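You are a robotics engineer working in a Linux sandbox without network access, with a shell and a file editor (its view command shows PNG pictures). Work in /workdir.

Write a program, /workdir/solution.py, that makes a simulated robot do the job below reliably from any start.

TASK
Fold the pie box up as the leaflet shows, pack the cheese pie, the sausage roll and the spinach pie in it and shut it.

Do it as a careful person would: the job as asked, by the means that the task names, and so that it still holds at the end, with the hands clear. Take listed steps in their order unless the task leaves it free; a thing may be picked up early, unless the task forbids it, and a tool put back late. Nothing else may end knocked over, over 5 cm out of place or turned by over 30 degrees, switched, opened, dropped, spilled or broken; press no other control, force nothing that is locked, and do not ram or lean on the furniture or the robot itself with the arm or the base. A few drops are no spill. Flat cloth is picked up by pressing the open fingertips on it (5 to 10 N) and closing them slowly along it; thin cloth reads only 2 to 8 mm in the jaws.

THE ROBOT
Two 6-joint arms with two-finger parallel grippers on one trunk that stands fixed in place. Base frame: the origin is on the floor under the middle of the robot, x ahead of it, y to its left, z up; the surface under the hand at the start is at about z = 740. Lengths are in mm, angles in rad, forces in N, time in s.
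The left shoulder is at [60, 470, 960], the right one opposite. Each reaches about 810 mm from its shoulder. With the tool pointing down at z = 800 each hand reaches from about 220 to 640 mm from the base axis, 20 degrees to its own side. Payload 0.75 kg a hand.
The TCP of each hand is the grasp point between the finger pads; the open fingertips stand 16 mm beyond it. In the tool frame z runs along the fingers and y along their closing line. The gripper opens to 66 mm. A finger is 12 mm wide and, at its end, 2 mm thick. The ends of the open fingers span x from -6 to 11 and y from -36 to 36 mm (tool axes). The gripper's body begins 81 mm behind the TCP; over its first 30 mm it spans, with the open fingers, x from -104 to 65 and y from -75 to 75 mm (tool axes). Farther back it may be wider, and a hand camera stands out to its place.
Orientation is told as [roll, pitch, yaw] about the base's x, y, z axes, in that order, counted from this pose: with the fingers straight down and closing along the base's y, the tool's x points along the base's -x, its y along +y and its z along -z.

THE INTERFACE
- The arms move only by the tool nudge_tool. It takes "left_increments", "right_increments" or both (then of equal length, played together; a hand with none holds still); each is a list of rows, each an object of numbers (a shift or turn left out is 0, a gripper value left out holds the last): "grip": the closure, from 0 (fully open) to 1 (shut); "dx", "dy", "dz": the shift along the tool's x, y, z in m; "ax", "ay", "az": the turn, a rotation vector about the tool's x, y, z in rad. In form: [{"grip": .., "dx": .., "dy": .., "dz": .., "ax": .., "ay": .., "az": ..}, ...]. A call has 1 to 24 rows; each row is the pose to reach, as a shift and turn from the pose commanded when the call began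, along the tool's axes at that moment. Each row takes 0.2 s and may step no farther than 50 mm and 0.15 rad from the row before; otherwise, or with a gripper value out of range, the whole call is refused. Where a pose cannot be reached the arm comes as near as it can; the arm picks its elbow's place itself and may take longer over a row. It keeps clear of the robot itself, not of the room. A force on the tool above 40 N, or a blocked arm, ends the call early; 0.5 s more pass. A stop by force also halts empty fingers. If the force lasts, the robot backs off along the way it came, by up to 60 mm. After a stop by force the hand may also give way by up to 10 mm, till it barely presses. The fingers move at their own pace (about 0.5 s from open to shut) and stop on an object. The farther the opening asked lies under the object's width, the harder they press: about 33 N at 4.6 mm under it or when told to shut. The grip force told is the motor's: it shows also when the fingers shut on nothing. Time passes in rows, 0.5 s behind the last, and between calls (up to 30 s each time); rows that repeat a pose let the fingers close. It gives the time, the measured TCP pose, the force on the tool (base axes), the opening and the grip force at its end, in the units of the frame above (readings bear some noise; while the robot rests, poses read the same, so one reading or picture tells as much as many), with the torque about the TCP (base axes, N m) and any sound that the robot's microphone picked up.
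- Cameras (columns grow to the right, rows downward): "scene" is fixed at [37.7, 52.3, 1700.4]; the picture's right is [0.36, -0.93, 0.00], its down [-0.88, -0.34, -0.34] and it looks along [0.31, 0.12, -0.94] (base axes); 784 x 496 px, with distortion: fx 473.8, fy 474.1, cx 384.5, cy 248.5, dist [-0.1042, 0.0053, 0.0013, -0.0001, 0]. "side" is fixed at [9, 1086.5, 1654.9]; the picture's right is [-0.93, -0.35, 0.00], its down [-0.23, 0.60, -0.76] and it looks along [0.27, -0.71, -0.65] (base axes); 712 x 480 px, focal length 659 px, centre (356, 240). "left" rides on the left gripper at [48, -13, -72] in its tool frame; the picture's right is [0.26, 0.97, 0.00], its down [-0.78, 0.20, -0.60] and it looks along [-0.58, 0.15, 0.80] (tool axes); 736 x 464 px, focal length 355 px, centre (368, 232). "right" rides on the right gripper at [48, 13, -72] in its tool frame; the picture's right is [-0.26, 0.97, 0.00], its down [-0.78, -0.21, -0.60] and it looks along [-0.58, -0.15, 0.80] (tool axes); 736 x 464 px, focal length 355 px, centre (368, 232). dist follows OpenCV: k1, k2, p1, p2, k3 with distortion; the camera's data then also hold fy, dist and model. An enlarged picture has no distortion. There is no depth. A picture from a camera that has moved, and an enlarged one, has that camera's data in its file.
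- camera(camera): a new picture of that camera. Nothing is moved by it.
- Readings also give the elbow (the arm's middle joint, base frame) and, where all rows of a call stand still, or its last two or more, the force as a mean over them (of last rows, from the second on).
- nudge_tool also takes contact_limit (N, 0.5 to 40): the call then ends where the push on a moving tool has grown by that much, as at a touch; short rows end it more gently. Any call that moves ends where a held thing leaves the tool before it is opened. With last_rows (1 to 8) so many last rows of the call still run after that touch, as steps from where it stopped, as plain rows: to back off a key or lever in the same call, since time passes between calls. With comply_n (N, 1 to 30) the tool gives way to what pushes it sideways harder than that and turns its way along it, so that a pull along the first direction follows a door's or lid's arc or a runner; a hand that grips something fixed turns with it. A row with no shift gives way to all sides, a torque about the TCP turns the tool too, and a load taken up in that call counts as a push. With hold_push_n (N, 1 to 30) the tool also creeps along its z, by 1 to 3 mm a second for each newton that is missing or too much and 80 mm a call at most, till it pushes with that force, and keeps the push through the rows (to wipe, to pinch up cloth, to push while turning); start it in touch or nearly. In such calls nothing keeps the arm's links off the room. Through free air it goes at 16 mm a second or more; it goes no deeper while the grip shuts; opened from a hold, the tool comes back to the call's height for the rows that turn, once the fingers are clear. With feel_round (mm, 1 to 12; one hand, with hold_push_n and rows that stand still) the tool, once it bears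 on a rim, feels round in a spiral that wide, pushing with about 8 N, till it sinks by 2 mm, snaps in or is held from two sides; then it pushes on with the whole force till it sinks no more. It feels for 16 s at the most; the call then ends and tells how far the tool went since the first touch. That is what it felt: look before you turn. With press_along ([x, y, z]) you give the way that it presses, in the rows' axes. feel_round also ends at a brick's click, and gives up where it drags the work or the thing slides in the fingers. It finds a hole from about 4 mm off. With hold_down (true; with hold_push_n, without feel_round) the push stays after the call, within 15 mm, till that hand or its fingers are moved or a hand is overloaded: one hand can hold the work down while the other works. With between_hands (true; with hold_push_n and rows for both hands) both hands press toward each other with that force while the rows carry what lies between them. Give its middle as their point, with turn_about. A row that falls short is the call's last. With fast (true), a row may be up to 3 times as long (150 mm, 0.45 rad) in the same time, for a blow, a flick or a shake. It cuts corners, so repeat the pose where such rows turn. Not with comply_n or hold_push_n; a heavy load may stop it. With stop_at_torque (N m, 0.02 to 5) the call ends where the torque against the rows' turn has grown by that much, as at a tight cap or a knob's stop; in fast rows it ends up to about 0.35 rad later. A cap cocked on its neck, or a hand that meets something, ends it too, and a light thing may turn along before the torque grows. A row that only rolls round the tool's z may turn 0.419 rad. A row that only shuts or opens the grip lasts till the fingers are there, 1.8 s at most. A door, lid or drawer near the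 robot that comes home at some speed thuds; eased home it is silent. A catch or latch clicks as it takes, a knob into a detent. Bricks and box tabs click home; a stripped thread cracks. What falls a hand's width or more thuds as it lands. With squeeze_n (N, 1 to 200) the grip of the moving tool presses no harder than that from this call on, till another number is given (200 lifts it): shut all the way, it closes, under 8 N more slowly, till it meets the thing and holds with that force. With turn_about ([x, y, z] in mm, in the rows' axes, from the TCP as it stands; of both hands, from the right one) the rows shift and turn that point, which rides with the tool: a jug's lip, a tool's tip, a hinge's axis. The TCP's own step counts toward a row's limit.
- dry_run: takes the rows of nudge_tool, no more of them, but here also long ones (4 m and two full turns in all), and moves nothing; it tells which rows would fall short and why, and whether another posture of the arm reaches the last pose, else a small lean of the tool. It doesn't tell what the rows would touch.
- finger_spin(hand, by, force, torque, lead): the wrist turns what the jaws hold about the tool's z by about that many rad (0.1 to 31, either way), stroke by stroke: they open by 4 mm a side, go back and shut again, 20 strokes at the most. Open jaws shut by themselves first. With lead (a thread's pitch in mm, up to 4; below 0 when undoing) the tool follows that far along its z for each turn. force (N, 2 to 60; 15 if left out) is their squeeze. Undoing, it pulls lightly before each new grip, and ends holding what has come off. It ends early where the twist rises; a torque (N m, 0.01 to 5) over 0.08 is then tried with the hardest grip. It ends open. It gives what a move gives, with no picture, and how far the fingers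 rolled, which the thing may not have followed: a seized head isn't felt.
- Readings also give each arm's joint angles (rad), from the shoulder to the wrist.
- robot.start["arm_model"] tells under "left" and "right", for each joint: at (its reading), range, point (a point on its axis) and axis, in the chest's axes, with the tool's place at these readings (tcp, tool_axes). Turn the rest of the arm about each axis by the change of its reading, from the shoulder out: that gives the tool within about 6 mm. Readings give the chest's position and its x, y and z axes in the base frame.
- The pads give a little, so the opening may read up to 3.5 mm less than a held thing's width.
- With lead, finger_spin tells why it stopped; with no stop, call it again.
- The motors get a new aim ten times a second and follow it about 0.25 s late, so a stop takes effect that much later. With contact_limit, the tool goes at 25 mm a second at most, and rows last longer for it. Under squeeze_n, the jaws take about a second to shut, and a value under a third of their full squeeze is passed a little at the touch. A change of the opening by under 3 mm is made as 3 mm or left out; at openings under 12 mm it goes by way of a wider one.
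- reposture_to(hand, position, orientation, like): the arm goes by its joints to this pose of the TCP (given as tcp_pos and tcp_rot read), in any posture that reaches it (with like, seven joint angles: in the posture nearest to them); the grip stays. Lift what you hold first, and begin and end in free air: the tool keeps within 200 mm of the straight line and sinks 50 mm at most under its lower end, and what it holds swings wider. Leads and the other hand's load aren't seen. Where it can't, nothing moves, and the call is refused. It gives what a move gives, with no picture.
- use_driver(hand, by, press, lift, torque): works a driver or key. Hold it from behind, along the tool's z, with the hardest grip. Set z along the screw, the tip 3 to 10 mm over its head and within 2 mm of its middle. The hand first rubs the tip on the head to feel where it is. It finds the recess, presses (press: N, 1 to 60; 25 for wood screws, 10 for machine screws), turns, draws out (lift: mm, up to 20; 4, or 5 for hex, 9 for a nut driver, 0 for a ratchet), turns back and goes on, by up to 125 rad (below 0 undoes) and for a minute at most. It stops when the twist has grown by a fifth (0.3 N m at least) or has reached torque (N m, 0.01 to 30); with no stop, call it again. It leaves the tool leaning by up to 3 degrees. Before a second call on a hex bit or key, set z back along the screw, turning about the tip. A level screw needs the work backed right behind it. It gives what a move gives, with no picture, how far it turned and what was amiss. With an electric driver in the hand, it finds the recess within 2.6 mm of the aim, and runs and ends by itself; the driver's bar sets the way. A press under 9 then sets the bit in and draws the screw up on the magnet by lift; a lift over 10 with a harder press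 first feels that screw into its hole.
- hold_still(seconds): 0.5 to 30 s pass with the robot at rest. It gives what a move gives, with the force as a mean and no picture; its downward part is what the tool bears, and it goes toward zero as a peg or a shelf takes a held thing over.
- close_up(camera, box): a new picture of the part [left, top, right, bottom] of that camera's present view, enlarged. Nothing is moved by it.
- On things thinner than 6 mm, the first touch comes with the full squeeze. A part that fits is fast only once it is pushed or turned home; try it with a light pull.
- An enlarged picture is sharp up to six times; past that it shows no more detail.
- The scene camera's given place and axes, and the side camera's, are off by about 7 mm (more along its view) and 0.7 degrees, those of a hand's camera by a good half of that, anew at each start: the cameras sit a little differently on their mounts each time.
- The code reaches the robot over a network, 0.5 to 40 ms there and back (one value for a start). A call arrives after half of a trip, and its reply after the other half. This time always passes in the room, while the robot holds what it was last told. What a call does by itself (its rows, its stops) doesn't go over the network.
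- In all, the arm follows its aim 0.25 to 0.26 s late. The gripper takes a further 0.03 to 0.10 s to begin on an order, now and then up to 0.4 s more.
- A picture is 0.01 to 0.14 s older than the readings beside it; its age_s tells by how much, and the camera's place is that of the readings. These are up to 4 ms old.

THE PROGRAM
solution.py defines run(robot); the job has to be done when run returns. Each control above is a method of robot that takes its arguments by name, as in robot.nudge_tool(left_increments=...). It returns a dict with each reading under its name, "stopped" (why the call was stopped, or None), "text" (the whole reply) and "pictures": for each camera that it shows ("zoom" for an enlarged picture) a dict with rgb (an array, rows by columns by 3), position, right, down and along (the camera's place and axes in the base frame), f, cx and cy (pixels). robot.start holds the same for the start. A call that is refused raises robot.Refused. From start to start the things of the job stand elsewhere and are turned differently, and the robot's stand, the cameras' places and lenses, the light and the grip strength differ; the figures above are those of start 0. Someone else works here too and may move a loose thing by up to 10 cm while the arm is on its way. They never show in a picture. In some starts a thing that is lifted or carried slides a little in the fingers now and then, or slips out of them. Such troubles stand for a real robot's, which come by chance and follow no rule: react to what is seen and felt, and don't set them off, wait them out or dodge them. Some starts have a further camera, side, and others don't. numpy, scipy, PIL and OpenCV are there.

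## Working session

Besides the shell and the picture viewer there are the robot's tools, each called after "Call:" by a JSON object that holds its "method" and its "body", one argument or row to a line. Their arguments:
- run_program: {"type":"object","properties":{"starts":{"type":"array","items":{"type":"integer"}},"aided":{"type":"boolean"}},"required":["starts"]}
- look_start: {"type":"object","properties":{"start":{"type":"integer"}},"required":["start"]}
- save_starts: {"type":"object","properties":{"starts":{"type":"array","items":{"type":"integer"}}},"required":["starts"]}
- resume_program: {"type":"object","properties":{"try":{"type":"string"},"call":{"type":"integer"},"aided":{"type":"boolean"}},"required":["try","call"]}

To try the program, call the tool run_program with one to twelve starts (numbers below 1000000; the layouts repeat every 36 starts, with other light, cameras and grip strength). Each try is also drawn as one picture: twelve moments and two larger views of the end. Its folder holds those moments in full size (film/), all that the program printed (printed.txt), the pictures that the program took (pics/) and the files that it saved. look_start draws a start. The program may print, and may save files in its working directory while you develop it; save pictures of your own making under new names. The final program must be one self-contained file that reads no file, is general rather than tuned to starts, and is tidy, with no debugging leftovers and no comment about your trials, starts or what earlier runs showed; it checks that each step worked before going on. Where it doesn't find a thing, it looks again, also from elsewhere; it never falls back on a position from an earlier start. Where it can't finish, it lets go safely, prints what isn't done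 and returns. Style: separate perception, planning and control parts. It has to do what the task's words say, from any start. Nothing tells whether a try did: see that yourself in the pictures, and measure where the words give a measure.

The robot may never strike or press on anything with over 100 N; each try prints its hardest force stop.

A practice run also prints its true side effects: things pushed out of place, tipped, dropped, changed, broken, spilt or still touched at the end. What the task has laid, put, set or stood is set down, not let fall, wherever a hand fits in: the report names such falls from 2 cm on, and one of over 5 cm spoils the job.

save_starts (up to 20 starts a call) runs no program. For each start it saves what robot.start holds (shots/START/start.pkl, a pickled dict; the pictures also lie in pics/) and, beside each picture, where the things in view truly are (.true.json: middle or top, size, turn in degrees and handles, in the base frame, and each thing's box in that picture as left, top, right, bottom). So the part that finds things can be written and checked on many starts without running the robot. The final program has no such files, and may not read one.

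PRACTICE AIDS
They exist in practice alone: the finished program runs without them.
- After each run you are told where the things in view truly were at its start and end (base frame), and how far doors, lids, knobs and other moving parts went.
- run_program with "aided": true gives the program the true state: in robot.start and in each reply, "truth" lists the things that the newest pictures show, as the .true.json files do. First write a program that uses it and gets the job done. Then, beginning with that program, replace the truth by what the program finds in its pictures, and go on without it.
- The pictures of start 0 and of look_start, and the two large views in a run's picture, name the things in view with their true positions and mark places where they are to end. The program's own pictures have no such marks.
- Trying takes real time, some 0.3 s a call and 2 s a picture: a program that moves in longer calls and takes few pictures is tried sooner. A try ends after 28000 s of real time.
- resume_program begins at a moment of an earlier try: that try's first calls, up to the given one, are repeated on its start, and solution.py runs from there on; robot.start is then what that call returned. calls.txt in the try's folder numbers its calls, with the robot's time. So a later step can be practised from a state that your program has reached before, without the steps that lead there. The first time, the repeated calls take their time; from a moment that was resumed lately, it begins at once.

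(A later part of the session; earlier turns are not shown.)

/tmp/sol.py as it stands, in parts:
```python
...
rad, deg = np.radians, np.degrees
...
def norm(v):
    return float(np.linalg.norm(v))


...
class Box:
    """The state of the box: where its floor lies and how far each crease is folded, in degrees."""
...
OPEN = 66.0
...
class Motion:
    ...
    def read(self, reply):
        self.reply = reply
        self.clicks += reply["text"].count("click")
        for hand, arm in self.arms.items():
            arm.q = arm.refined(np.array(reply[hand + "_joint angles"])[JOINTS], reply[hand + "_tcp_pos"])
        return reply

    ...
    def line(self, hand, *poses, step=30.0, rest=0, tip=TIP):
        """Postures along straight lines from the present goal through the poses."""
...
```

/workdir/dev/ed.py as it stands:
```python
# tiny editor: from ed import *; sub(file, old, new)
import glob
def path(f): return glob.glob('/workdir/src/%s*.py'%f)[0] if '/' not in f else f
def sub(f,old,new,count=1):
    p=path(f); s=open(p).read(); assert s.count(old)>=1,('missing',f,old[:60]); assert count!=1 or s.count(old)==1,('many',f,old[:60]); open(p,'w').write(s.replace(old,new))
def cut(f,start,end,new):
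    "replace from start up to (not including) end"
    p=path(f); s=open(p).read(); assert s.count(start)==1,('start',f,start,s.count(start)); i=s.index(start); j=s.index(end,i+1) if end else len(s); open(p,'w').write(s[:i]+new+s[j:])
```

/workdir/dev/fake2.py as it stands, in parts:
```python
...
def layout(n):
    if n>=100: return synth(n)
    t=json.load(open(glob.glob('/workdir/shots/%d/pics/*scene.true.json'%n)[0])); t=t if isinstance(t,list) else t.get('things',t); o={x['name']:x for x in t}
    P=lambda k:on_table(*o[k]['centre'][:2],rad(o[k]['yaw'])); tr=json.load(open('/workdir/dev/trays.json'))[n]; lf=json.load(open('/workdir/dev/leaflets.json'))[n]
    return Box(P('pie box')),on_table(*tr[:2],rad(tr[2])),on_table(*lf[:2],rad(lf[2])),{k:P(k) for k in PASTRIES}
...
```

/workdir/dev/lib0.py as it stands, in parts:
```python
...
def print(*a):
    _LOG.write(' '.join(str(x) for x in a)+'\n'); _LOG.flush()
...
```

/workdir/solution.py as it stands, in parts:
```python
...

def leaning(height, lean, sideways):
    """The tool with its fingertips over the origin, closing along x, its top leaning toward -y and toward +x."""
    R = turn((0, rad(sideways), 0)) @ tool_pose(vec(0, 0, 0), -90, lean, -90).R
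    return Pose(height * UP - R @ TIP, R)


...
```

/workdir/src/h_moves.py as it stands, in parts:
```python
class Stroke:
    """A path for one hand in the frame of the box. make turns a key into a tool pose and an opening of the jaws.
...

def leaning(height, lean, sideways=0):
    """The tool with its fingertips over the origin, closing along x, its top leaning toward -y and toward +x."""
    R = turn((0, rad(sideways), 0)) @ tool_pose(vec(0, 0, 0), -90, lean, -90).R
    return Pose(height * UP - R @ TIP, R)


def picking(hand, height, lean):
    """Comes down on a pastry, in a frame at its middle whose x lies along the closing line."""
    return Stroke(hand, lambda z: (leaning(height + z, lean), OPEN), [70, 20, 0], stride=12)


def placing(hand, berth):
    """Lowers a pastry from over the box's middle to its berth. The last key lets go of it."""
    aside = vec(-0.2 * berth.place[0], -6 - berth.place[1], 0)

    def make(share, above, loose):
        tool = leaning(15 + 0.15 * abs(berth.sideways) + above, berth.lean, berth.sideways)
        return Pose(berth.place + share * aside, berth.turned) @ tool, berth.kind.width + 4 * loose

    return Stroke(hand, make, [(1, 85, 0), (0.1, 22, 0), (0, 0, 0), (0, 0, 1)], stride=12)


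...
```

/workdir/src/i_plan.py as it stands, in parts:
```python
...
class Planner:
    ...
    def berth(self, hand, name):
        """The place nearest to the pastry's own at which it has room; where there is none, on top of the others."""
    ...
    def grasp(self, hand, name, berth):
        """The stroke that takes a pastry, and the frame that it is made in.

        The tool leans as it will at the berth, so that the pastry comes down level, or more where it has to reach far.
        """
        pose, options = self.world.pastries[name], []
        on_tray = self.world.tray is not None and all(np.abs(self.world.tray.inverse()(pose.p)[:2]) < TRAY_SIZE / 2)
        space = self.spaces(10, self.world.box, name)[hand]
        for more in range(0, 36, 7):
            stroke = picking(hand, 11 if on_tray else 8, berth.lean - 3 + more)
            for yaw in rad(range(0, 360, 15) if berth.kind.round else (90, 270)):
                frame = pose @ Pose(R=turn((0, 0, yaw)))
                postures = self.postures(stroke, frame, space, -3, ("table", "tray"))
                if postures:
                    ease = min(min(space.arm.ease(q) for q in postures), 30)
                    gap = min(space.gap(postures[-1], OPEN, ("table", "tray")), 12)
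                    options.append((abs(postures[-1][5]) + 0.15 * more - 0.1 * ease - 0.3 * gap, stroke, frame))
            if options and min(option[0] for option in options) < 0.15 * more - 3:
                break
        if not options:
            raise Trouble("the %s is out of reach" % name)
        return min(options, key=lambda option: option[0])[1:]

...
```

```bash
cd /workdir && ./mk && timeout 500 ./fk 9 19 101 103 105 107; python3 - <<'E'
exec(open('/workdir/dev/fake2.py').read().split("if __name__")[0])
for n in list(range(20))+[101,103,105,107]:
    b,t,l,p=layout(n); print(n,*['%s(%d,%d,%d) r%d'%(k[:2],*v.p[:2],deg(Box(v).yaw),norm(v.p[:2]-(60,-470))) for k,v in p.items()])
E
./mk
```

```text
9 y315 ty97 views right 4 [20s] t730 cpu42
101 y307 ty127 views right 4 [9s] [12s] [9s] 
   !! pack the cheese pie: the cheese pie is out of reach grasp<pick_up<pack
   
   !! pack the cheese pie: the cheese pie is out of reach grasp<pick_up<pack
   t475 cpu45
105 y324 ty56 views right 4 [7s] [17s] t734 cpu51
19 y202 ty32 views right 4 t714 cpu16
103 y276 ty-44 views right 4 t725 cpu12
107 y275 ty48 views right 4 t728 cpu15
0 ch(302,-76,-78) r462 sp(474,-39,-78) r597 sa(388,-57,-78) r527
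1 ch(526,-306,54) r494 sp(383,-203,54) r419 sa(455,-255,54) r449
2 ch(374,-105,-175) r481 sp(390,-280,-175) r380 sa(382,-193,-175) r424
3 ch(356,-75,-163) r493 sp(406,-243,-163) r413 sa(381,-159,-163) r446
4 ch(321,-169,-85) r398 sp(496,-154,-85) r538 sa(408,-161,-85) r465
5 ch(290,-148,-124) r395 sp(436,-247,-124) r437 sa(363,-197,-124) r407
6 ch(539,-210,106) r545 sp(370,-259,106) r374 sa(455,-234,106) r460
7 ch(496,-110,88) r565 sp(320,-104,88) r448 sa(408,-107,88) r502
8 ch(600,-329,78) r558 sp(428,-293,78) r408 sa(514,-311,78) r481
9 ch(409,-136,-29) r483 sp(495,18,-29) r653 sa(452,-59,-29) r567
10 ch(305,-238,-109) r337 sp(471,-296,-109) r446 sa(388,-267,-109) r385
11 ch(367,-141,-70) r449 sp(533,-79,-70) r613 sa(450,-110,-70) r530
12 ch(406,-177,-169) r453 sp(439,-349,-169) r397 sa(422,-263,-169) r417
13 ch(384,-72,161) r513 sp(325,-238,161) r352 sa(354,-155,161) r430
14 ch(378,-101,-114) r487 sp(540,-172,-114) r564 sa(459,-136,-114) r520
15 ch(493,-272,73) r476 sp(324,-221,73) r362 sa(409,-246,73) r414
16 ch(277,-251,-101) r308 sp(449,-284,-101) r431 sa(363,-268,-101) r364
17 ch(270,-235,-105) r315 sp(440,-280,-105) r424 sa(355,-258,-105) r363
18 ch(364,-95,-70) r482 sp(529,-34,-70) r640 sa(447,-64,-70) r560
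19 ch(359,-95,-75) r479 sp(528,-49,-75) r629 sa(443,-72,-75) r552
101 ch(481,42,142) r663 sa(427,-26,142) r575 sp(373,-96,142) r487
103 ch(340,-192,-68) r394 sa(422,-159,-68) r477 sp(504,-127,-68) r560
105 ch(348,-25,-105) r530 sa(433,-49,-105) r562 sp(518,-73,-105) r606
107 ch(430,-30,-152) r574 sa(471,-108,-152) r547 sp(512,-186,-152) r533
```

```bash
cd /workdir && python3 - <<'E'
import sys; sys.path.insert(0,'dev')
from ed import *
cut('h_','def picking(','def placing(','''def picking(hand, height, lean, sideways):
    """Comes down on a pastry, in a frame at its middle whose x lies along the closing line."""
    return Stroke(hand, lambda z: (leaning(height + 0.25 * abs(sideways) + z, lean, sideways), OPEN), [60, 20, 0], stride=12)


''')
sub('h_','def leaning(height, lean, sideways=0):','def leaning(height, lean, sideways):')
sub('i_','''        for more in range(0, 36, 7):
            stroke = picking(hand, 11 if on_tray else 8, berth.lean - 3 + more)
''','''        for more, sideways in sorted(product(range(0, 29, 7), (0, -12, 12)), key=lambda pair: pair[0] + 2 * abs(pair[1])):
            stroke = picking(hand, 11 if on_tray else 8, berth.lean - 3 + more, sideways)
            awkward = 0.15 * (more + 2 * abs(sideways))
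            if options and min(option[0] for option in options) < awkward - 4:
                break
''')
sub('i_','''+ 0.15 * more - 0.1''','''+ awkward - 0.1''')
sub('i_','''            if options and min(option[0] for option in options) < 0.15 * more - 3:
                break
''','')
E
./mk && timeout 500 ./fk 9 19 101 18
```

```text
9 y315 ty97 views right 4 [16s] t729 cpu39
101 y307 ty127 views right 4 [9s] [14s] [10s] 
   !! pack the cheese pie: the cheese pie is out of reach grasp<pick_up<pack
   
   !! pack the cheese pie: the cheese pie is out of reach grasp<pick_up<pack
   t475 cpu48
19 y202 ty32 views right 4 t713 cpu17
18 y286 ty50 t735 cpu18
```

Call:
{"method": "run_program", "body": {
  "starts": [1,3,4,5,6,9,17,19],
  "aided": true
}}

```text
start 1: the program ran to its end; ended at 889 s after 506 calls; force stops 0; side effects: none; picture: runs/073_start1/film.png
truly, at the start (base frame, mm): pie box middle [371.0, 172.0, 741.0], turned -96.0 degrees; cheese pie middle [526.0, -306.0, 754.0], turned 54.0 degrees; pie box inside top [375.0, 171.0, 742.0], turned -96.0 degrees; sausage roll middle [455.0, -255.0, 755.0], turned 54.0 degrees; spinach pie middle [383.0, -203.0, 754.0], turned 54.0 degrees; pastry tray middle [455.0, -255.0, 744.0], turned 54.0 degrees; pie box front wall middle [281.0, 181.0, 741.0], turned to 0.0 degrees (shut 90.0, open 0.0); pie box right front ear middle [271.0, 67.0, 741.0], turned to -0.0 degrees (shut 90.0, open 0.0); pie box right outer wall middle [359.0, 49.0, 741.0], turned to -0.0 degrees (shut 90.0, open 0.0); pie box right wall top middle [356.0, 15.0, 741.0], turned to 0.0 degrees (shut 90.0, open 0.0); pie box back wall middle [461.0, 163.0, 741.0], turned to -0.0 degrees (shut 90.0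, open 0.0); pie box right back ear middle [448.0, 49.0, 741.0], turned to 0.0 degrees (shut 90.0, open 0.0); pie box right inner wall middle [352.0, -18.0, 741.0], turned to 0.0 degrees (shut 90.0, open 0.0); pie box left front ear middle [294.0, 294.0, 741.0], turned to -0.0 degrees (shut 90.0, open 0.0); pie box left outer wall middle [383.0, 294.0, 741.0], turned to -0.0 degrees (shut 90.0, open 0.0); pie box left back ear middle [471.0, 277.0, 741.0], turned to 0.0 degrees (shut 90.0, open 0.0)
truly, at the end (base frame, mm): pie box middle [369.0, 152.0, 741.0], turned -86.0 degrees; cheese pie middle [353.0, 187.0, 752.0], turned -178.0 degrees; pie box inside top [372.0, 152.0, 742.0], turned -86.0 degrees; sausage roll middle [410.0, 124.0, 753.0], turned -86.0 degrees; spinach pie middle [358.0, 109.0, 752.0], turned -165.0 degrees; pie box left wall top middle [362.0, 240.0, 805.0], turned to 87.9 degrees (shut 90.0, open 0.0); pie box left outer wall middle [361.0, 243.0, 773.0], turned to 89.6 degrees (shut 90.0, open 0.0); pie box left lid wing middle [362.0, 233.0, 779.0], turned to 91.7 degrees (shut 90.0, open 0.0); pie box left front ear middle [329.0, 238.0, 772.0], turned to 89.5 degrees (shut 90.0, open 0.0); pie box left inner wall middle [362.0, 238.0, 774.0], turned to 91.4 degrees (shut 90.0, open 0.0); dehumidifier fan middle [530.0, -690.0, 910.0], turned to -0.0 degrees (shut 0.0, open 360.0); pie box left back ear middle [394.0, 243.0, 771.0], turned to 89.5 degrees (shut 90.0, open 0.0); pastry tray middle [455.0, -255.0, 744.0], turned 54.0 degrees; pie box lid middle [369.0, 152.0, 803.0], turned to 91.1 degrees (shut 90.0, open 0.0); pie box tuck flap middle [312.0, 148.0, 773.0], turned to 88.5 degrees (shut 90.0, open 0.0); pie box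 front wall middle [310.0, 147.0, 773.0], turned to 89.4 degrees (shut 90.0, open 0.0)
truly, parts that move: pie box front wall turns from 90 (shut) to 0 (open) degrees: 0 at the start, 0 to 143.3 on the way, 89.4 at the end; pie box right front ear turns from 90 (shut) to 0 (open) degrees: -0 at the start, -6.4 to 148.7 on the way, 89.5 at the end; pie box right outer wall turns from 90 (shut) to 0 (open) degrees: -0 at the start, -2.5 to 90.4 on the way, 89.6 at the end; pie box right wall top turns from 90 (shut) to 0 (open) degrees: 0 at the start, 0 to 103.2 on the way, 89.6 at the end; pie box back wall turns from 90 (shut) to 0 (open) degrees: -0 at the start, -0 to 148.1 on the way, 90.6 at the end; pie box right back ear turns from 90 (shut) to 0 (open) degrees: 0 at the start, -21.4 to 160.4 on the way, 89.5 at the end; pie box right inner wall turns from 90 (shut) to 0 (open) degrees: 0 at the start, 0 to 104.8 on the way, 89.7 at the end; pie box left front ear turns from 90 (shut) to 0 (open) degrees: -0 at the start, -27.7 to 151.9 on the way, 89.5 at the end
Not done: shut the lid

start 3: the program ran to its end; ended at 151 s after 84 calls; force stops 2, the hardest at 40 N; side effects: none; picture: runs/073_start3/film.png
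truly, at the start (base frame, mm): pie box middle [343.0, 175.0, 741.0], turned -70.0 degrees; cheese pie middle [356.0, -75.0, 756.0], turned -163.0 degrees; pie box inside top [347.0, 177.0, 742.0], turned -70.0 degrees; sausage roll middle [381.0, -159.0, 756.0], turned -163.0 degrees; spinach pie middle [406.0, -243.0, 754.0], turned -163.0 degrees; pie box back wall middle [429.0, 206.0, 741.0], turned to -0.1 degrees (shut 90.0, open 0.0); pie box left outer wall middle [301.0, 291.0, 741.0], turned to -0.0 degrees (shut 90.0, open 0.0); pie box front wall middle [259.0, 145.0, 741.0], turned to 0.1 degrees (shut 90.0, open 0.0); pie box left back ear middle [388.0, 313.0, 741.0], turned to -0.0 degrees (shut 90.0, open 0.0); pie box right outer wall middle [385.0, 60.0, 741.0], turned to 0.0 degrees (shut 90.0, open 0.0); pie box right back ear middle [466.0, 98.0, 741.0], turned to -0.0 degrees (shut 90.0, open 0.0); pie box lid middle [513.0, 237.0, 741.0], turned to 0.0 degrees (shut 90.0, open 0.0); pie box left wall top middle [290.0, 323.0, 741.0], turned to 0.0 degrees (shut 90.0, open 0.0); pie box left front ear middle [221.0, 253.0, 741.0], turned to -0.0 degrees (shut 90.0, open 0.0); pastry tray middle [381.0, -159.0, 745.0], turned -163.0 degrees; pie box right front ear middle [299.0, 38.0, 741.0], turned to -0.0 degrees (shut 90.0, open 0.0)
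truly, at the end (base frame, mm): pie box middle [299.0, 171.0, 741.0], turned -71.0 degrees; cheese pie middle [313.0, -79.0, 756.0], turned -153.0 degrees; pie box inside top [303.0, 172.0, 742.0], turned -71.0 degrees; sausage roll middle [353.0, -158.0, 756.0], turned -153.0 degrees; spinach pie middle [393.0, -236.0, 754.0], turned -153.0 degrees; dehumidifier fan middle [530.0, -590.0, 910.0], turned to -0.0 degrees (shut 0.0, open 360.0); pie box left inner wall middle [237.0, 352.0, 741.0], turned to 0.2 degrees (shut 90.0, open 0.0); pie box left back ear middle [346.0, 308.0, 741.0], turned to 0.0 degrees (shut 90.0, open 0.0); pie box left wall top middle [248.0, 320.0, 741.0], turned to -0.4 degrees (shut 90.0, open 0.0); pie box left lid wing middle [436.0, 330.0, 741.0], turned to 0.0 degrees (shut 90.0, open 0.0); pie box left outer wall middle [259.0, 287.0, 741.0], turned to 0.1 degrees (shut 90.0, open 0.0); dehumidifier switch middle [401.0, -770.0, 915.0], turned to -0.0 degrees (shut 0.0, open 56.0); pie box left front ear middle [178.0, 250.0, 741.0], turned to 0.0 degrees (shut 90.0, open 0.0); pie box back wall middle [385.0, 200.0, 741.0], turned to -0.0 degrees (shut 90.0, open 0.0); pie box lid middle [469.0, 229.0, 741.0], turned to 0.0 degrees (shut 90.0, open 0.0); pastry tray middle [353.0, -158.0, 745.0], turned -153.0 degrees
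truly, parts that move: pie box back wall turns from 90 (shut) to 0 (open) degrees: -0.1 at the start, -0.1 to -0 on the way, -0 at the end; pie box left outer wall turns from 90 (shut) to 0 (open) degrees: -0 at the start, -0.1 to 0.1 on the way, 0.1 at the end; pie box front wall turns from 90 (shut) to 0 (open) degrees: 0.1 at the start, 0.1 to 0.1 on the way, 0.1 at the end; pie box left back ear turns from 90 (shut) to 0 (open) degrees: -0 at the start, -0 to -0 on the way, 0 at the end; pie box right outer wall turns from 90 (shut) to 0 (open) degrees: 0 at the start, 0 to 0 on the way, 0 at the end; pie box right back ear turns from 90 (shut) to 0 (open) degrees: -0 at the start, -0 to -0 on the way, -0 at the end; pie box lid turns from 90 (shut) to 0 (open) degrees: 0 at the start, 0 to 0 on the way, 0 at the end; pie box left wall top turns from 90 (shut) to 0 (open) degrees: 0 at the start, -0.9 to 0 on the way, -0.4 at the end
Could not raise the back wall: stopped in row 11 (left hand): the force on the tool passed its limit at 40 N (the readings are from after the stop); the commanded pose is now the measured one
Could not raise the back wall: stopped in row 8 (left hand): the force on the tool passed its limit at 40 N (the readings are from after the stop); the commanded pose is now the measured one
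Not done: raise the back wall; raise the front wall; fold the right back ear in; fold the right front ear in; raise the right side; set the back wall upright; roll and lock the right side; fold the left back ear in; fold the left front ear in; raise the left side; roll and lock the left side; pack the cheese pie; pack the sausage roll; pack the spinach pie; fold the lid's left wing; fold the lid's tuck; fold the lid's right wing; shut the lid

start 4: the program ran to its end; ended at 897 s after 515 calls; force stops 0; side effects: none; picture: runs/073_start4/film.png
truly, at the start (base frame, mm): pie box middle [361.0, 217.0, 741.0], turned -76.0 degrees; cheese pie middle [321.0, -169.0, 754.0], turned -85.0 degrees; pie box inside top [365.0, 218.0, 742.0], turned -76.0 degrees; sausage roll middle [408.0, -161.0, 755.0], turned -85.0 degrees; spinach pie middle [496.0, -154.0, 754.0], turned -85.0 degrees; pie box right front ear middle [302.0, 85.0, 741.0], turned to -0.0 degrees (shut 90.0, open 0.0); pie box right outer wall middle [390.0, 98.0, 741.0], turned to -0.0 degrees (shut 90.0, open 0.0); pie box front wall middle [274.0, 196.0, 741.0], turned to 0.0 degrees (shut 90.0, open 0.0); pie box right wall top middle [398.0, 64.0, 741.0], turned to 0.0 degrees (shut 90.0, open 0.0); pastry tray middle [408.0, -161.0, 744.0], turned -85.0 degrees; pie box right inner wall middle [406.0, 32.0, 741.0], turned to 0.0 degrees (shut 90.0, open 0.0); pie box right back ear middle [475.0, 127.0, 741.0], turned to 0.0 degrees (shut 90.0, open 0.0); pie box back wall middle [449.0, 239.0, 741.0], turned to -0.0 degrees (shut 90.0, open 0.0); pie box left front ear middle [248.0, 308.0, 741.0], turned to -0.0 degrees (shut 90.0, open 0.0); pie box left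 outer wall middle [332.0, 337.0, 741.0], turned to -0.0 degrees (shut 90.0, open 0.0); pie box left back ear middle [421.0, 349.0, 741.0], turned to 0.0 degrees (shut 90.0, open 0.0)
truly, at the end (base frame, mm): pie box middle [363.0, 153.0, 741.0], turned -85.0 degrees; pie box inside top [367.0, 153.0, 742.0], turned -85.0 degrees; sausage roll middle [404.0, 130.0, 753.0], turned 96.0 degrees; spinach pie middle [348.0, 115.0, 752.0], turned 60.0 degrees; dehumidifier fan middle [530.0, -640.0, 910.0], turned to -0.0 degrees (shut 0.0, open 360.0); pie box left wall top middle [355.0, 241.0, 805.0], turned to 88.9 degrees (shut 90.0, open 0.0); pie box left outer wall middle [355.0, 244.0, 773.0], turned to 89.6 degrees (shut 90.0, open 0.0); pie box left lid wing middle [355.0, 234.0, 781.0], turned to 91.7 degrees (shut 90.0, open 0.0); pie box left inner wall middle [355.0, 238.0, 774.0], turned to 90.5 degrees (shut 90.0, open 0.0); pie box left front ear middle [323.0, 238.0, 772.0], turned to 89.5 degrees (shut 90.0, open 0.0); pie box left back ear middle [387.0, 244.0, 771.0], turned to 89.5 degrees (shut 90.0, open 0.0); pie box lid middle [364.0, 153.0, 805.0], turned to 89.5 degrees (shut 90.0, open 0.0); pie box tuck flap middle [307.0, 148.0, 776.0], turned to 90.2 degrees (shut 90.0, open 0.0); pie box front wall middle [305.0, 148.0, 773.0], turned to 89.5 degrees (shut 90.0, open 0.0); pie box back wall middle [421.0, 158.0, 773.0], turned to 90.6 degrees (shut 90.0, open 0.0); pastry tray middle [408.0, -162.0, 744.0], turned -85.0 degrees
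truly, parts that move: pie box right front ear turns from 90 (shut) to 0 (open) degrees: -0 at the start, -6.9 to 149.8 on the way, 89.5 at the end; pie box right outer wall turns from 90 (shut) to 0 (open) degrees: -0 at the start, -2.9 to 90.4 on the way, 89.6 at the end; pie box front wall turns from 90 (shut) to 0 (open) degrees: 0 at the start, 0 to 144.1 on the way, 89.5 at the end; pie box right wall top turns from 90 (shut) to 0 (open) degrees: 0 at the start, -0.2 to 98.3 on the way, 88.6 at the end; pie box right inner wall turns from 90 (shut) to 0 (open) degrees: 0 at the start, 0 to 104.3 on the way, 90.7 at the end; pie box right back ear turns from 90 (shut) to 0 (open) degrees: 0 at the start, -20.2 to 157.9 on the way, 89.5 at the end; pie box back wall turns from 90 (shut) to 0 (open) degrees: -0 at the start, -0 to 147.6 on the way, 90.6 at the end; pie box left front ear turns from 90 (shut) to 0 (open) degrees: -0 at the start, -27.5 to 154.5 on the way, 89.5 at the end
The box is folded, packed and shut.

start 5: the program ran to its end; ended at 870 s after 503 calls; force stops 0; side effects: none; picture: runs/073_start5/film.png
truly, at the start (base frame, mm): pie box middle [319.0, 163.0, 741.0], turned -57.0 degrees; cheese pie middle [290.0, -148.0, 754.0], turned -124.0 degrees; pie box inside top [322.0, 165.0, 742.0], turned -57.0 degrees; sausage roll middle [363.0, -197.0, 755.0], turned -124.0 degrees; spinach pie middle [436.0, -247.0, 754.0], turned -124.0 degrees; pastry tray middle [363.0, -197.0, 744.0], turned -124.0 degrees; pie box front wall middle [243.0, 114.0, 741.0], turned to 0.0 degrees (shut 90.0, open 0.0); pie box right front ear middle [307.0, 19.0, 741.0], turned to -0.0 degrees (shut 90.0, open 0.0);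 pie box right outer wall middle [386.0, 60.0, 741.0], turned to -0.0 degrees (shut 90.0, open 0.0); pie box left front ear middle [182.0, 211.0, 741.0], turned to -0.0 degrees (shut 90.0, open 0.0); pie box left outer wall middle [252.0, 266.0, 741.0], turned to -0.0 degrees (shut 90.0, open 0.0); pie box back wall middle [395.0, 212.0, 741.0], turned to -0.0 degrees (shut 90.0, open 0.0); pie box right wall top middle [405.0, 31.0, 741.0], turned to 0.0 degrees (shut 90.0, open 0.0); pie box right inner wall middle [423.0, 3.0, 741.0], turned to 0.0 degrees (shut 90.0, open 0.0); pie box left wall top middle [233.0, 295.0, 741.0], turned to 0.0 degrees (shut 90.0, open 0.0); pie box right back ear middle [456.0, 116.0, 741.0], turned to 0.0 degrees (shut 90.0, open 0.0)
truly, at the end (base frame, mm): pie box middle [378.0, 150.0, 741.0], turned -85.0 degrees; cheese pie middle [364.0, 189.0, 752.0], turned 4.0 degrees; pie box inside top [382.0, 151.0, 742.0], turned -85.0 degrees; sausage roll middle [418.0, 127.0, 753.0], turned 95.0 degrees; spinach pie middle [370.0, 113.0, 752.0], turned 31.0 degrees; dehumidifier fan middle [480.0, -640.0, 910.0], turned to -0.0 degrees (shut 0.0, open 360.0); pie box left wall top middle [370.0, 239.0, 805.0], turned to 88.6 degrees (shut 90.0, open 0.0); pie box left outer wall middle [370.0, 241.0, 773.0], turned to 89.6 degrees (shut 90.0, open 0.0); pie box left front ear middle [337.0, 236.0, 772.0], turned to 89.5 degrees (shut 90.0, open 0.0); pie box left lid wing middle [370.0, 231.0, 779.0], turned to 93.9 degrees (shut 90.0, open 0.0); pie box left inner wall middle [370.0, 236.0, 774.0], turned to 90.8 degrees (shut 90.0, open 0.0); pie box left back ear middle [402.0, 241.0, 771.0], turned to 89.5 degrees (shut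 90.0, open 0.0); pie box lid middle [378.0, 150.0, 803.0], turned to 91.5 degrees (shut 90.0, open 0.0); pastry tray middle [363.0, -197.0, 744.0], turned -124.0 degrees; dehumidifier switch middle [352.0, -820.0, 915.0], turned to -0.0 degrees (shut 0.0, open 56.0); pie box front wall middle [319.0, 145.0, 773.0], turned to 89.4 degrees (shut 90.0, open 0.0)
truly, parts that move: pie box front wall turns from 90 (shut) to 0 (open) degrees: 0 at the start, 0 to 144.5 on the way, 89.4 at the end; pie box right front ear turns from 90 (shut) to 0 (open) degrees: -0 at the start, -7.5 to 152.6 on the way, 89.5 at the end; pie box right outer wall turns from 90 (shut) to 0 (open) degrees: -0 at the start, -6.2 to 90.4 on the way, 89.6 at the end; pie box left front ear turns from 90 (shut) to 0 (open) degrees: -0 at the start, -26.7 to 156 on the way, 89.5 at the end; pie box left outer wall turns from 90 (shut) to 0 (open) degrees: -0 at the start, -0 to 90.4 on the way, 89.6 at the end; pie box back wall turns from 90 (shut) to 0 (open) degrees: -0 at the start, -0 to 148 on the way, 90.6 at the end; pie box right wall top turns from 90 (shut) to 0 (open) degrees: 0 at the start, -0.2 to 103.5 on the way, 90.6 at the end; pie box right inner wall turns from 90 (shut) to 0 (open) degrees: 0 at the start, 0 to 107.1 on the way, 88.7 at the end
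The box is folded, packed and shut.

start 6: the program ran to its end; ended at 905 s after 524 calls; force stops 0; side effects: none; picture: runs/073_start6/film.png
truly, at the start (base frame, mm): pie box middle [361.0, 111.0, 741.0], turned -65.0 degrees; cheese pie middle [539.0, -210.0, 754.0], turned 106.0 degrees; pie box inside top [365.0, 113.0, 742.0], turned -65.0 degrees; sausage roll middle [455.0, -234.0, 755.0], turned 106.0 degrees; spinach pie middle [370.0, -259.0, 754.0], turned 106.0 degrees; pie box front wall middle [279.0, 73.0, 741.0], turned to 0.0 degrees (shut 90.0, open 0.0); pie box back wall middle [443.0, 150.0, 741.0], turned to -0.0 degrees (shut 90.0, open 0.0); pie box left outer wall middle [309.0, 222.0, 741.0], turned to -0.0 degrees (shut 90.0, open 0.0); pie box right outer wall middle [413.0, 0.0, 741.0], turned to -0.0 degrees (shut 90.0, open 0.0); pie box left front ear middle [232.0, 177.0, 741.0], turned to -0.0 degrees (shut 90.0, open 0.0); pie box right front ear middle [329.0, -30.0, 741.0], turned to -0.0 degrees (shut 90.0, open 0.0); pastry tray middle [455.0, -234.0, 744.0], turned 106.0 degrees; pie box left wall top middle [294.0, 253.0, 741.0], turned to 0.0 degrees (shut 90.0, open 0.0); pie box right wall top middle [428.0, -31.0, 741.0], turned to 0.0 degrees (shut 90.0, open 0.0); pie box left back ear middle [393.0, 252.0, 741.0], turned to 0.0 degrees (shut 90.0, open 0.0); pie box right back ear middle [490.0, 45.0, 741.0], turned to 0.0 degrees (shut 90.0, open 0.0)
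truly, at the end (base frame, mm): pie box middle [374.0, 153.0, 741.0], turned -85.0 degrees; cheese pie middle [356.0, 187.0, 752.0], turned -179.0 degrees; pie box inside top [378.0, 153.0, 742.0], turned -85.0 degrees; sausage roll middle [414.0, 125.0, 753.0], turned -88.0 degrees; spinach pie middle [360.0, 113.0, 752.0], turned -97.0 degrees; pie box left wall top middle [366.0, 241.0, 805.0], turned to 88.8 degrees (shut 90.0, open 0.0); pie box left outer wall middle [366.0, 244.0, 773.0], turned to 89.6 degrees (shut 90.0, open 0.0); pie box left lid wing middle [367.0, 235.0, 779.0], turned to 90.4 degrees (shut 90.0, open 0.0); pie box left front ear middle [334.0, 238.0, 772.0], turned to 89.5 degrees (shut 90.0, open 0.0); pie box left inner wall middle [366.0, 238.0, 774.0], turned to 90.6 degrees (shut 90.0, open 0.0); pie box left back ear middle [398.0, 244.0, 771.0], turned to 89.5 degrees (shut 90.0, open 0.0); dehumidifier fan middle [530.0, -690.0, 910.0], turned to -0.0 degrees (shut 0.0, open 360.0); pie box lid middle [375.0, 153.0, 803.0], turned to 91.5 degrees (shut 90.0, open 0.0); pastry tray middle [455.0, -234.0, 744.0], turned 106.0 degrees; pie box front wall middle [315.0, 148.0, 773.0], turned to 89.4 degrees (shut 90.0, open 0.0); pie box tuck flap middle [318.0, 148.0, 772.0], turned to 88.1 degrees (shut 90.0, open 0.0)
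truly, parts that move: pie box front wall turns from 90 (shut) to 0 (open) degrees: 0 at the start, -0.5 to 144 on the way, 89.4 at the end; pie box back wall turns from 90 (shut) to 0 (open) degrees: -0 at the start, -0 to 148 on the way, 90.6 at the end; pie box left outer wall turns from 90 (shut) to 0 (open) degrees: -0 at the start, -0.7 to 90.4 on the way, 89.6 at the end; pie box right outer wall turns from 90 (shut) to 0 (open) degrees: -0 at the start, -0.3 to 90.4 on the way, 89.6 at the end; pie box left front ear turns from 90 (shut) to 0 (open) degrees: -0 at the start, -27.7 to 151.3 on the way, 89.5 at the end; pie box right front ear turns from 90 (shut) to 0 (open) degrees: -0 at the start, -6.8 to 148.8 on the way, 89.5 at the end; pie box left wall top turns from 90 (shut) to 0 (open) degrees: 0 at the start, -0.3 to 104 on the way, 88.8 at the end; pie box right wall top turns from 90 (shut) to 0 (open) degrees: 0 at the start, -0.2 to 102.9 on the way, 89.5 at the end
The box is folded, packed and shut.

start 9: the program ran to its end; ended at 1011 s after 568 calls; force stops 1, the hardest at 44 N; side effects: none; picture: runs/073_start9/film.png
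truly, at the start (base frame, mm): pie box middle [384.0, 315.0, 741.0], turned -69.0 degrees; cheese pie middle [409.0, -136.0, 754.0], turned -29.0 degrees; pie box inside top [387.0, 316.0, 742.0], turned -69.0 degrees; sausage roll middle [452.0, -59.0, 755.0], turned -29.0 degrees; spinach pie middle [495.0, 18.0, 754.0], turned -29.0 degrees; pie box back wall middle [468.0, 347.0, 741.0], turned to -0.0 degrees (shut 90.0, open 0.0); pie box right back ear middle [507.0, 240.0, 741.0], turned to 0.0 degrees (shut 90.0, open 0.0); pie box right outer wall middle [428.0, 200.0, 741.0], turned to -0.0 degrees (shut 90.0, open 0.0); pie box front wall middle [299.0, 282.0, 741.0], turned to 0.0 degrees (shut 90.0, open 0.0); pie box right wall top middle [440.0, 168.0, 741.0], turned to 0.0 degrees (shut 90.0, open 0.0); pie box lid middle [552.0, 379.0, 741.0], turned to -0.0 degrees (shut 90.0, open 0.0); pie box left back ear middle [426.0, 453.0, 741.0], turned to 0.0 degrees (shut 90.0, open 0.0); pie box left outer wall middle [340.0, 429.0, 741.0], turned to -0.0 degrees (shut 90.0, open 0.0); pie box right front ear middle [341.0, 176.0, 741.0], turned to -0.0 degrees (shut 90.0, open 0.0); pie box right lid wing middle [591.0, 280.0, 741.0], turned to 0.0 degrees (shut 90.0, open 0.0); pie box right inner wall middle [452.0, 136.0, 741.0], turned to 0.0 degrees (shut 90.0, open 0.0)
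truly, at the end (base frame, mm): pie box middle [350.0, 160.0, 741.0], turned -85.0 degrees; cheese pie middle [333.0, 195.0, 752.0], turned -175.0 degrees; pie box inside top [354.0, 161.0, 742.0], turned -85.0 degrees; sausage roll middle [390.0, 134.0, 753.0], turned -84.0 degrees; spinach pie middle [340.0, 121.0, 752.0], turned -100.0 degrees; dehumidifier fan middle [530.0, -490.0, 910.0], turned to -0.0 degrees (shut 0.0, open 360.0); pie box left wall top middle [343.0, 249.0, 805.0], turned to 87.7 degrees (shut 90.0, open 0.0); pie box left outer wall middle [343.0, 251.0, 773.0], turned to 89.6 degrees (shut 90.0, open 0.0); pie box left lid wing middle [343.0, 242.0, 779.0], turned to 90.5 degrees (shut 90.0, open 0.0); pie box left inner wall middle [343.0, 246.0, 774.0], turned to 91.7 degrees (shut 90.0, open 0.0); pie box left back ear middle [375.0, 251.0, 771.0], turned to 89.5 degrees (shut 90.0, open 0.0); pie box left front ear middle [310.0, 246.0, 772.0], turned to 89.5 degrees (shut 90.0, open 0.0); pie box lid middle [351.0, 160.0, 803.0], turned to 91.3 degrees (shut 90.0, open 0.0); pie box back wall middle [408.0, 165.0, 773.0], turned to 90.8 degrees (shut 90.0, open 0.0); pie box front wall middle [292.0, 155.0, 773.0], turned to 89.4 degrees (shut 90.0, open 0.0); pie box tuck flap middle [294.0, 156.0, 772.0], turned to 88.3 degrees (shut 90.0, open 0.0)
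truly, parts that move: pie box back wall turns from 90 (shut) to 0 (open) degrees: -0 at the start, -0.4 to 148.4 on the way, 90.8 at the end; pie box right back ear turns from 90 (shut) to 0 (open) degrees: 0 at the start, -22 to 155.4 on the way, 89.5 at the end; pie box right outer wall turns from 90 (shut) to 0 (open) degrees: -0 at the start, -2.3 to 90.4 on the way, 89.6 at the end; pie box front wall turns from 90 (shut) to 0 (open) degrees: 0 at the start, 0 to 144 on the way, 89.4 at the end; pie box right wall top turns from 90 (shut) to 0 (open) degrees: 0 at the start, -0.3 to 98.8 on the way, 88.9 at the end; pie box lid turns from 90 (shut) to 0 (open) degrees: -0 at the start, -0.6 to 91.3 on the way, 91.3 at the end; pie box left back ear turns from 90 (shut) to 0 (open) degrees: 0 at the start, -29.1 to 153.9 on the way, 89.5 at the end; pie box left outer wall turns from 90 (shut) to 0 (open) degrees: -0 at the start, -0.1 to 90.4 on the way, 89.6 at the end
Could not raise the back wall: stopped in row 10 (left hand): the force on the tool passed its limit at 44 N (the readings are from after the stop); the commanded pose is now the measured one
The box is folded, packed and shut.

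start 17: the program ran to its end; ended at 887 s after 532 calls; force stops 0; side effects: none; picture: runs/073_start17/film.png
truly, at the start (base frame, mm): pie box middle [318.0, 54.0, 741.0], turned -116.0 degrees; cheese pie middle [270.0, -235.0, 755.0], turned -105.0 degrees; pie box inside top [322.0, 52.0, 742.0], turned -116.0 degrees; sausage roll middle [355.0, -258.0, 756.0], turned -105.0 degrees; spinach pie middle [440.0, -280.0, 755.0], turned -105.0 degrees; pie box back wall middle [399.0, 13.0, 741.0], turned to 0.0 degrees (shut 90.0, open 0.0); pastry tray middle [355.0, -257.0, 745.0], turned -105.0 degrees; pie box right back ear middle [347.0, -89.0, 741.0], turned to 0.0 degrees (shut 90.0, open 0.0); pie box right outer wall middle [264.0, -57.0, 741.0], turned to 0.1 degrees (shut 90.0, open 0.0); pie box left back ear middle [449.0, 116.0, 741.0], turned to 0.0 degrees (shut 90.0, open 0.0); pie box front wall middle [238.0, 94.0, 741.0], turned to -0.0 degrees (shut 90.0, open 0.0); pie box lid middle [479.0, -27.0, 741.0], turned to 0.0 degrees (shut 90.0, open 0.0); pie box left outer wall middle [373.0, 164.0, 741.0], turned to -0.0 degrees (shut 90.0, open 0.0); pie box right wall top middle [248.0, -87.0, 741.0], turned to -0.1 degrees (shut 90.0, open 0.0); pie box right front ear middle [188.0, -9.0, 741.0], turned to -0.0 degrees (shut 90.0, open 0.0); pie box right lid wing middle [433.0, -123.0, 741.0], turned to 0.0 degrees (shut 90.0, open 0.0)
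truly, at the end (base frame, mm): pie box middle [390.0, 148.0, 741.0], turned -84.0 degrees; cheese pie middle [374.0, 183.0, 752.0], turned 5.0 degrees; pie box inside top [394.0, 148.0, 742.0], turned -84.0 degrees; sausage roll middle [434.0, 117.0, 753.0], turned 96.0 degrees; spinach pie middle [375.0, 107.0, 752.0], turned 45.0 degrees; pie box left lid wing middle [416.0, 232.0, 864.0], turned to 91.3 degrees (shut 90.0, open 0.0); dehumidifier fan middle [480.0, -690.0, 910.0], turned to -0.0 degrees (shut 0.0, open 360.0); pie box left wall top middle [382.0, 236.0, 805.0], turned to 88.7 degrees (shut 90.0, open 0.0); pie box tuck flap middle [421.0, 151.0, 932.0], turned to 64.3 degrees (shut 90.0, open 0.0); pie box left outer wall middle [381.0, 238.0, 773.0], turned to 89.6 degrees (shut 90.0, open 0.0); pie box left front ear middle [349.0, 233.0, 771.0], turned to 89.5 degrees (shut 90.0, open 0.0); pie box left inner wall middle [382.0, 233.0, 774.0], turned to 90.7 degrees (shut 90.0, open 0.0); pie box left back ear middle [414.0, 239.0, 771.0], turned to 89.5 degrees (shut 90.0, open 0.0); pastry tray middle [362.0, -247.0, 744.0], turned -109.0 degrees; pie box lid middle [448.0, 153.0, 862.0], turned to 0.8 degrees (shut 90.0, open 0.0); pie box front wall middle [332.0, 142.0, 773.0], turned to 89.8 degrees (shut 90.0, open 0.0)
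truly, parts that move: pie box back wall turns from 90 (shut) to 0 (open) degrees: 0 at the start, -0.1 to 147.1 on the way, 90 at the end; pie box right back ear turns from 90 (shut) to 0 (open) degrees: 0 at the start, -19.4 to 158 on the way, 89.5 at the end; pie box right outer wall turns from 90 (shut) to 0 (open) degrees: 0.1 at the start, -0.7 to 90.4 on the way, 89.6 at the end; pie box left back ear turns from 90 (shut) to 0 (open) degrees: 0 at the start, -27 to 160 on the way, 89.5 at the end; pie box front wall turns from 90 (shut) to 0 (open) degrees: -0 at the start, -0 to 141.3 on the way, 89.8 at the end; pie box lid turns from 90 (shut) to 0 (open) degrees: 0 at the start, -1.4 to 2.3 on the way, 0.8 at the end; pie box left outer wall turns from 90 (shut) to 0 (open) degrees: -0 at the start, -0.6 to 90.4 on the way, 89.6 at the end; pie box right wall top turns from 90 (shut) to 0 (open) degrees: -0.1 at the start, -0.4 to 102.5 on the way, 87.7 at the end
Not done: fold the lid's right wing; shut the lid

start 19: the program ran to its end; ended at 941 s after 535 calls; force stops 0; side effects: none; picture: runs/073_start19/film.png
truly, at the start (base frame, mm): pie box middle [295.0, 202.0, 741.0], turned -95.0 degrees; cheese pie middle [359.0, -95.0, 754.0], turned -75.0 degrees; pie box inside top [299.0, 201.0, 742.0], turned -95.0 degrees; sausage roll middle [443.0, -72.0, 755.0], turned -75.0 degrees; spinach pie middle [528.0, -49.0, 754.0], turned -75.0 degrees; pastry tray middle [443.0, -72.0, 744.0], turned -75.0 degrees; pie box right inner wall middle [279.0, 11.0, 741.0], turned to 0.0 degrees (shut 90.0, open 0.0); pie box right wall top middle [282.0, 45.0, 741.0], turned to 0.0 degrees (shut 90.0, open 0.0); pie box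 right back ear middle [374.0, 80.0, 741.0], turned to 0.0 degrees (shut 90.0, open 0.0); pie box right outer wall middle [285.0, 79.0, 741.0], turned to -0.0 degrees (shut 90.0, open 0.0); pie box back wall middle [385.0, 194.0, 741.0], turned to -0.0 degrees (shut 90.0, open 0.0); pie box right lid wing middle [466.0, 80.0, 741.0], turned to 0.0 degrees (shut 90.0, open 0.0); pie box left back ear middle [394.0, 308.0, 741.0], turned to 0.0 degrees (shut 90.0, open 0.0); pie box lid middle [474.0, 186.0, 741.0], turned to -0.0 degrees (shut 90.0, open 0.0); pie box left outer wall middle [306.0, 324.0, 741.0], turned to -0.0 degrees (shut 90.0, open 0.0); pie box right front ear middle [197.0, 95.0, 741.0], turned to -0.0 degrees (shut 90.0, open 0.0)
truly, at the end (base frame, mm): pie box middle [368.0, 159.0, 741.0], turned -85.0 degrees; cheese pie middle [351.0, 197.0, 752.0], turned 4.0 degrees; pie box inside top [372.0, 159.0, 742.0], turned -85.0 degrees; sausage roll middle [408.0, 137.0, 753.0], turned 96.0 degrees; spinach pie middle [361.0, 124.0, 752.0], turned -74.0 degrees; dehumidifier fan middle [480.0, -540.0, 910.0], turned to -0.0 degrees (shut 0.0, open 360.0); dehumidifier switch middle [352.0, -720.0, 915.0], turned to -0.0 degrees (shut 0.0, open 56.0); pie box left wall top middle [359.0, 247.0, 805.0], turned to 89.5 degrees (shut 90.0, open 0.0); pie box left outer wall middle [359.0, 250.0, 773.0], turned to 89.6 degrees (shut 90.0, open 0.0); pie box left lid wing middle [360.0, 241.0, 779.0], turned to 90.5 degrees (shut 90.0, open 0.0); pie box left inner wall middle [359.0, 245.0, 774.0], turned to 89.8 degrees (shut 90.0, open 0.0); pie box left front ear middle [326.0, 244.0, 772.0], turned to 89.5 degrees (shut 90.0, open 0.0); pie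 box left back ear middle [391.0, 250.0, 771.0], turned to 89.5 degrees (shut 90.0, open 0.0); pie box lid middle [368.0, 159.0, 803.0], turned to 91.5 degrees (shut 90.0, open 0.0); pie box front wall middle [309.0, 153.0, 773.0], turned to 89.4 degrees (shut 90.0, open 0.0); pie box tuck flap middle [311.0, 154.0, 772.0], turned to 88.1 degrees (shut 90.0, open 0.0)
truly, parts that move: pie box right inner wall turns from 90 (shut) to 0 (open) degrees: 0 at the start, -0.2 to 104 on the way, 90.9 at the end; pie box right wall top turns from 90 (shut) to 0 (open) degrees: 0 at the start, -0.1 to 100.2 on the way, 88.4 at the end; pie box right back ear turns from 90 (shut) to 0 (open) degrees: 0 at the start, -6.4 to 158.3 on the way, 89.5 at the end; pie box right outer wall turns from 90 (shut) to 0 (open) degrees: -0 at the start, -2.8 to 90.4 on the way, 89.6 at the end; pie box back wall turns from 90 (shut) to 0 (open) degrees: -0 at the start, -0 to 147 on the way, 90.6 at the end; pie box right lid wing turns from 90 (shut) to 0 (open) degrees: 0 at the start, 0 to 153.4 on the way, 89.1 at the end; pie box left back ear turns from 90 (shut) to 0 (open) degrees: 0 at the start, -23.7 to 151.6 on the way, 89.5 at the end; pie box lid turns from 90 (shut) to 0 (open) degrees: -0 at the start, -2.9 to 91.5 on the way, 91.5 at the end
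Not done: shut the lid
```

```bash
cd /workdir && ./st 73:3 'find|raise' | cut -c1-200; ./st 73:9 'raise the back' 1 | cut -c1-200 | head -40
```

```text
073_start3
== find the things  #0 t0 cpu1 box(343,175,-70)
 #1 l[-263 81 280] w66 F[2 3 2] r[581 -225 279] w66 F[1 3 2] box(343,175,-70)
  cal left [ 0.2 -0.2  0.1 -0.8 -1.2 -3.4] [-1.1  2.3  8.5] [-1.2  0.5 -1.7]
  cal right [-0.2 -0.2 -0.2  0.6  1.1  1.4] [ 2.2  0.2 -1.4] [ 0.4 -0.7  0.1]
  blank err [-1.1  0.5  0. ] [ 0.   0.  -0.6] leaflet [662.5 210.  740. ] tray [ 380. -162.  740.] ['sausage roll', 'cheese pie', 'spinach pie']
== raise the back wall  #32 t65 cpu7 box(343,175,-70)
 #41 l[-182 -25 1] w0 F[-6 9 18] r[110 89 4] w0 F[4 -6 9] box(345,178,-70)
 #42 l[-184 5 2] w0 F[1 -0 3] r[106 80 8] w0 F[4 -6 2] box(334,180,-75)  stopped in row 11 (left hand): the force on the tool passed its limit at 40 N (the reading
!! raise the back wall: stopped in row 11 (left hand): the force on the tool passed its limit at 40 N (the readings are from after the stop); the commanded pose is now the measured one send<drag<slide
 #43 l[-181 -3 8] w24 F[1 -7 14] box(335,180,-75)
 #44 l[-195 28 45] w26 F[-0 -1 -3] box(336,181,-75)
 #47 r[104 85 17] w26 F[2 -3 -1] box(337,180,-75)
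== raise the back wall  #51 t101 cpu9 box(337,180,-75)
 #60 l[-187 180 -1] w0 F[-3 2 18] r[109 86 3] w0 F[1 -4 11] box(290,177,-68)
 #61 l[-195 172 44] w0 F[1 3 -2] r[118 85 24] w0 F[-3 6 -2] box(290,171,-69)
 #74 l[-188 -17 1] w0 F[-7 7 22] r[114 89 3] w0 F[7 -9 12] box(292,173,-68)
 #75 l[-189 7 1] w0 F[1 -1 3] r[114 89 4] w0 F[1 -2 2] box(298,174,-70)  stopped in row 8 (left hand): the force on the tool passed its limit at 40 N (the readings
!! raise the back wall: stopped in row 8 (left hand): the force on the tool passed its limit at 40 N (the readings are from after the stop); the commanded pose is now the measured one send<drag<slide<
 #77 l[-197 29 44] w26 F[-0 -0 -2] box(299,175,-71)
 #80 r[106 94 12] w26 F[-1 2 -3] box(299,171,-71)
END t151 cpu12 box(299,171,-71)
073_start9
== raise the back wall  #32 t64 cpu7 box(384,315,-69)
 #43 l[-183 -75 3] w0 F[1 -1 3] r[202 -54 -1] w0 F[-0 -0 2] box(350,307,-78)  stopped in row 10 (left hand): the force on the tool passed its limit at 44 N (the reading
!! raise the back wall: stopped in row 10 (left hand): the force on the tool passed its limit at 44 N (the readings are from after the stop); the commanded pose is now the measured one send<drag<slide
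 #44 l[-178 -82 8] w23 F[4 -7 21] box(349,307,-78)
 #45 l[-194 -51 47] w26 F[0 -1 -3] box(350,308,-78)
 #48 r[196 -47 6] w26 F[-1 2 -3] box(348,302,-79)
```

```bash
cd /workdir && ./st 73:17 'right wing' | cut -c1-170 | grep -v "^ #"; for s in 1 4 5 6 9 19; do grep -A70 "== shut" runs/073_start$s/log.txt | grep "look\|==" | cut -c1-100; done
```

```text
073_start17
== fold the lid's right wing  #473 t788 cpu51 box(383,148,-84) FW=90 BW=90 TK=64 LW=91 ch[-36 -12 12]/89/0 sa[35 41 13]/0/0 sp[39 -18 12]/-50/0
  look #501 v3 ag0.91/455 1.1s d[-5 1 -0] r[-0 0 -0] RW-11
== fold the lid's right wing  #501 t832 cpu54 box(389,148,-85) FW=90 BW=90 TK=64 LW=91 RW=91 ch[-36 -13 12]/89/0 sa[35 41 13]/1/0 sp[40 -19 12]/-50/0
  look #505 v2 ag0.83/257 0.3s d[-4 2 -0] r[-0 0 -0] RW-11
  look #526 v3 ag0.90/453 1.2s d[-4 1 -0] r[-0 0 -1] RW-14
END t887 cpu56 box(390,148,-84) FW=90 BW=90 TK=64 LW=91 RW=94 ch[-36 -12 12]/89/0 sa[35 41 13]/0/0 sp[39 -19 12]/-51/0
== shut the lid  #465 t792 cpu49 box(384,153,-86) FW=90 BW=90 TK=64 LW=92 RW=91 ch[-36 -15 12]/88/0 
  look #469 v2 ag0.88/212 0.3s d[-2 5 0] r[-0 -0 1] 
  look #490 v2 ag0.56/276 1.8s d[-3 6 0] r[0 0 0] LID-5 
== shut the lid  #490 t848 cpu52 box(368,152,-86) FW=89 BW=91 LID=91 TK=89 LW=92 RW=91 ch[-37 -13 12
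  look #493 v2 ag0.92/386 0.2s d[-2 5 0] r[0 0 1] LID-6 
  look #503 v2 ag0.62/293 1.6s d[-2 6 0] r[0 0 0] LID-5 
== shut the lid  #474 t800 cpu51 box(383,154,-85) FW=90 BW=90 TK=67 LW=92 RW=91 ch[-39 -17 12]/89/0 
  look #478 v2 ag0.96/256 0.3s d[1 0 0] r[0 -0 -1] 
  look #499 v2 ag0.87/313 2.0s d[1 2 0] r[0 -0 -1] LID-4 
== shut the lid  #499 t856 cpu54 box(362,154,-85) FW=89 BW=91 LID=90 TK=90 LW=92 RW=91 ch[-39 -13 12
  look #502 v2 ag0.89/406 0.2s d[1 1 0] r[0 -0 -1] LID-5 
  look #512 v2 ag0.72/317 1.4s d[1 1 0] r[-0 -0 -1] TK-5 
== shut the lid  #475 t806 cpu50 box(387,151,-85) FW=90 BW=90 TK=67 LW=94 RW=91 ch[-38 -14 12]/89/0 
  look #479 v2 ag0.99/237 0.3s d[-1 -6 0] r[0 0 -0] 
  look #500 v2 ag0.73/414 1.5s d[-1 -5 0] r[-0 -0 0] 
== shut the lid  #496 t841 cpu52 box(387,154,-85) FW=90 BW=90 TK=65 LW=90 RW=89 ch[-35 -16 12]/86/0 
  look #500 v2 ag0.98/502 0.3s d[-1 5 0] r[-0 -0 -0] 
  look #521 v2 ag0.78/374 1.9s d[-0 5 0] r[0 -0 0] LID-5 TK+9 
== shut the lid  #540 t946 cpu119 box(362,162,-86) FW=90 BW=90 TK=67 LW=90 RW=92 ch[-36 -15 12]/-90/
  look #544 v2 ag0.99/282 0.2s d[-3 -3 0] r[0 0 1] 
  look #565 v2 ag0.66/317 1.6s d[-4 -3 0] r[0 0 0] 
== shut the lid  #494 t842 cpu53 box(375,160,-84) FW=90 BW=90 TK=66 LW=91 RW=89 ch[-40 -14 12]/88/0 
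  look #498 v2 ag0.98/448 0.3s d[9 8 0] r[0 0 -1] 
  look #519 v2 ag0.85/397 1.8s d[9 8 0] r[0 -0 -0] LID-6 TK+10 
== shut the lid  #519 t899 cpu56 box(367,160,-85) FW=89 BW=91 LID=91 TK=88 LW=91 RW=89 ch[-39 -13 12
  look #522 v2 ag0.79/308 0.3s d[9 8 0] r[0 0 -0] LID-6 TK+10 
  look #532 v2 ag0.86/404 1.8s d[9 8 0] r[0 -0 -0] LID-6 TK+10 
```

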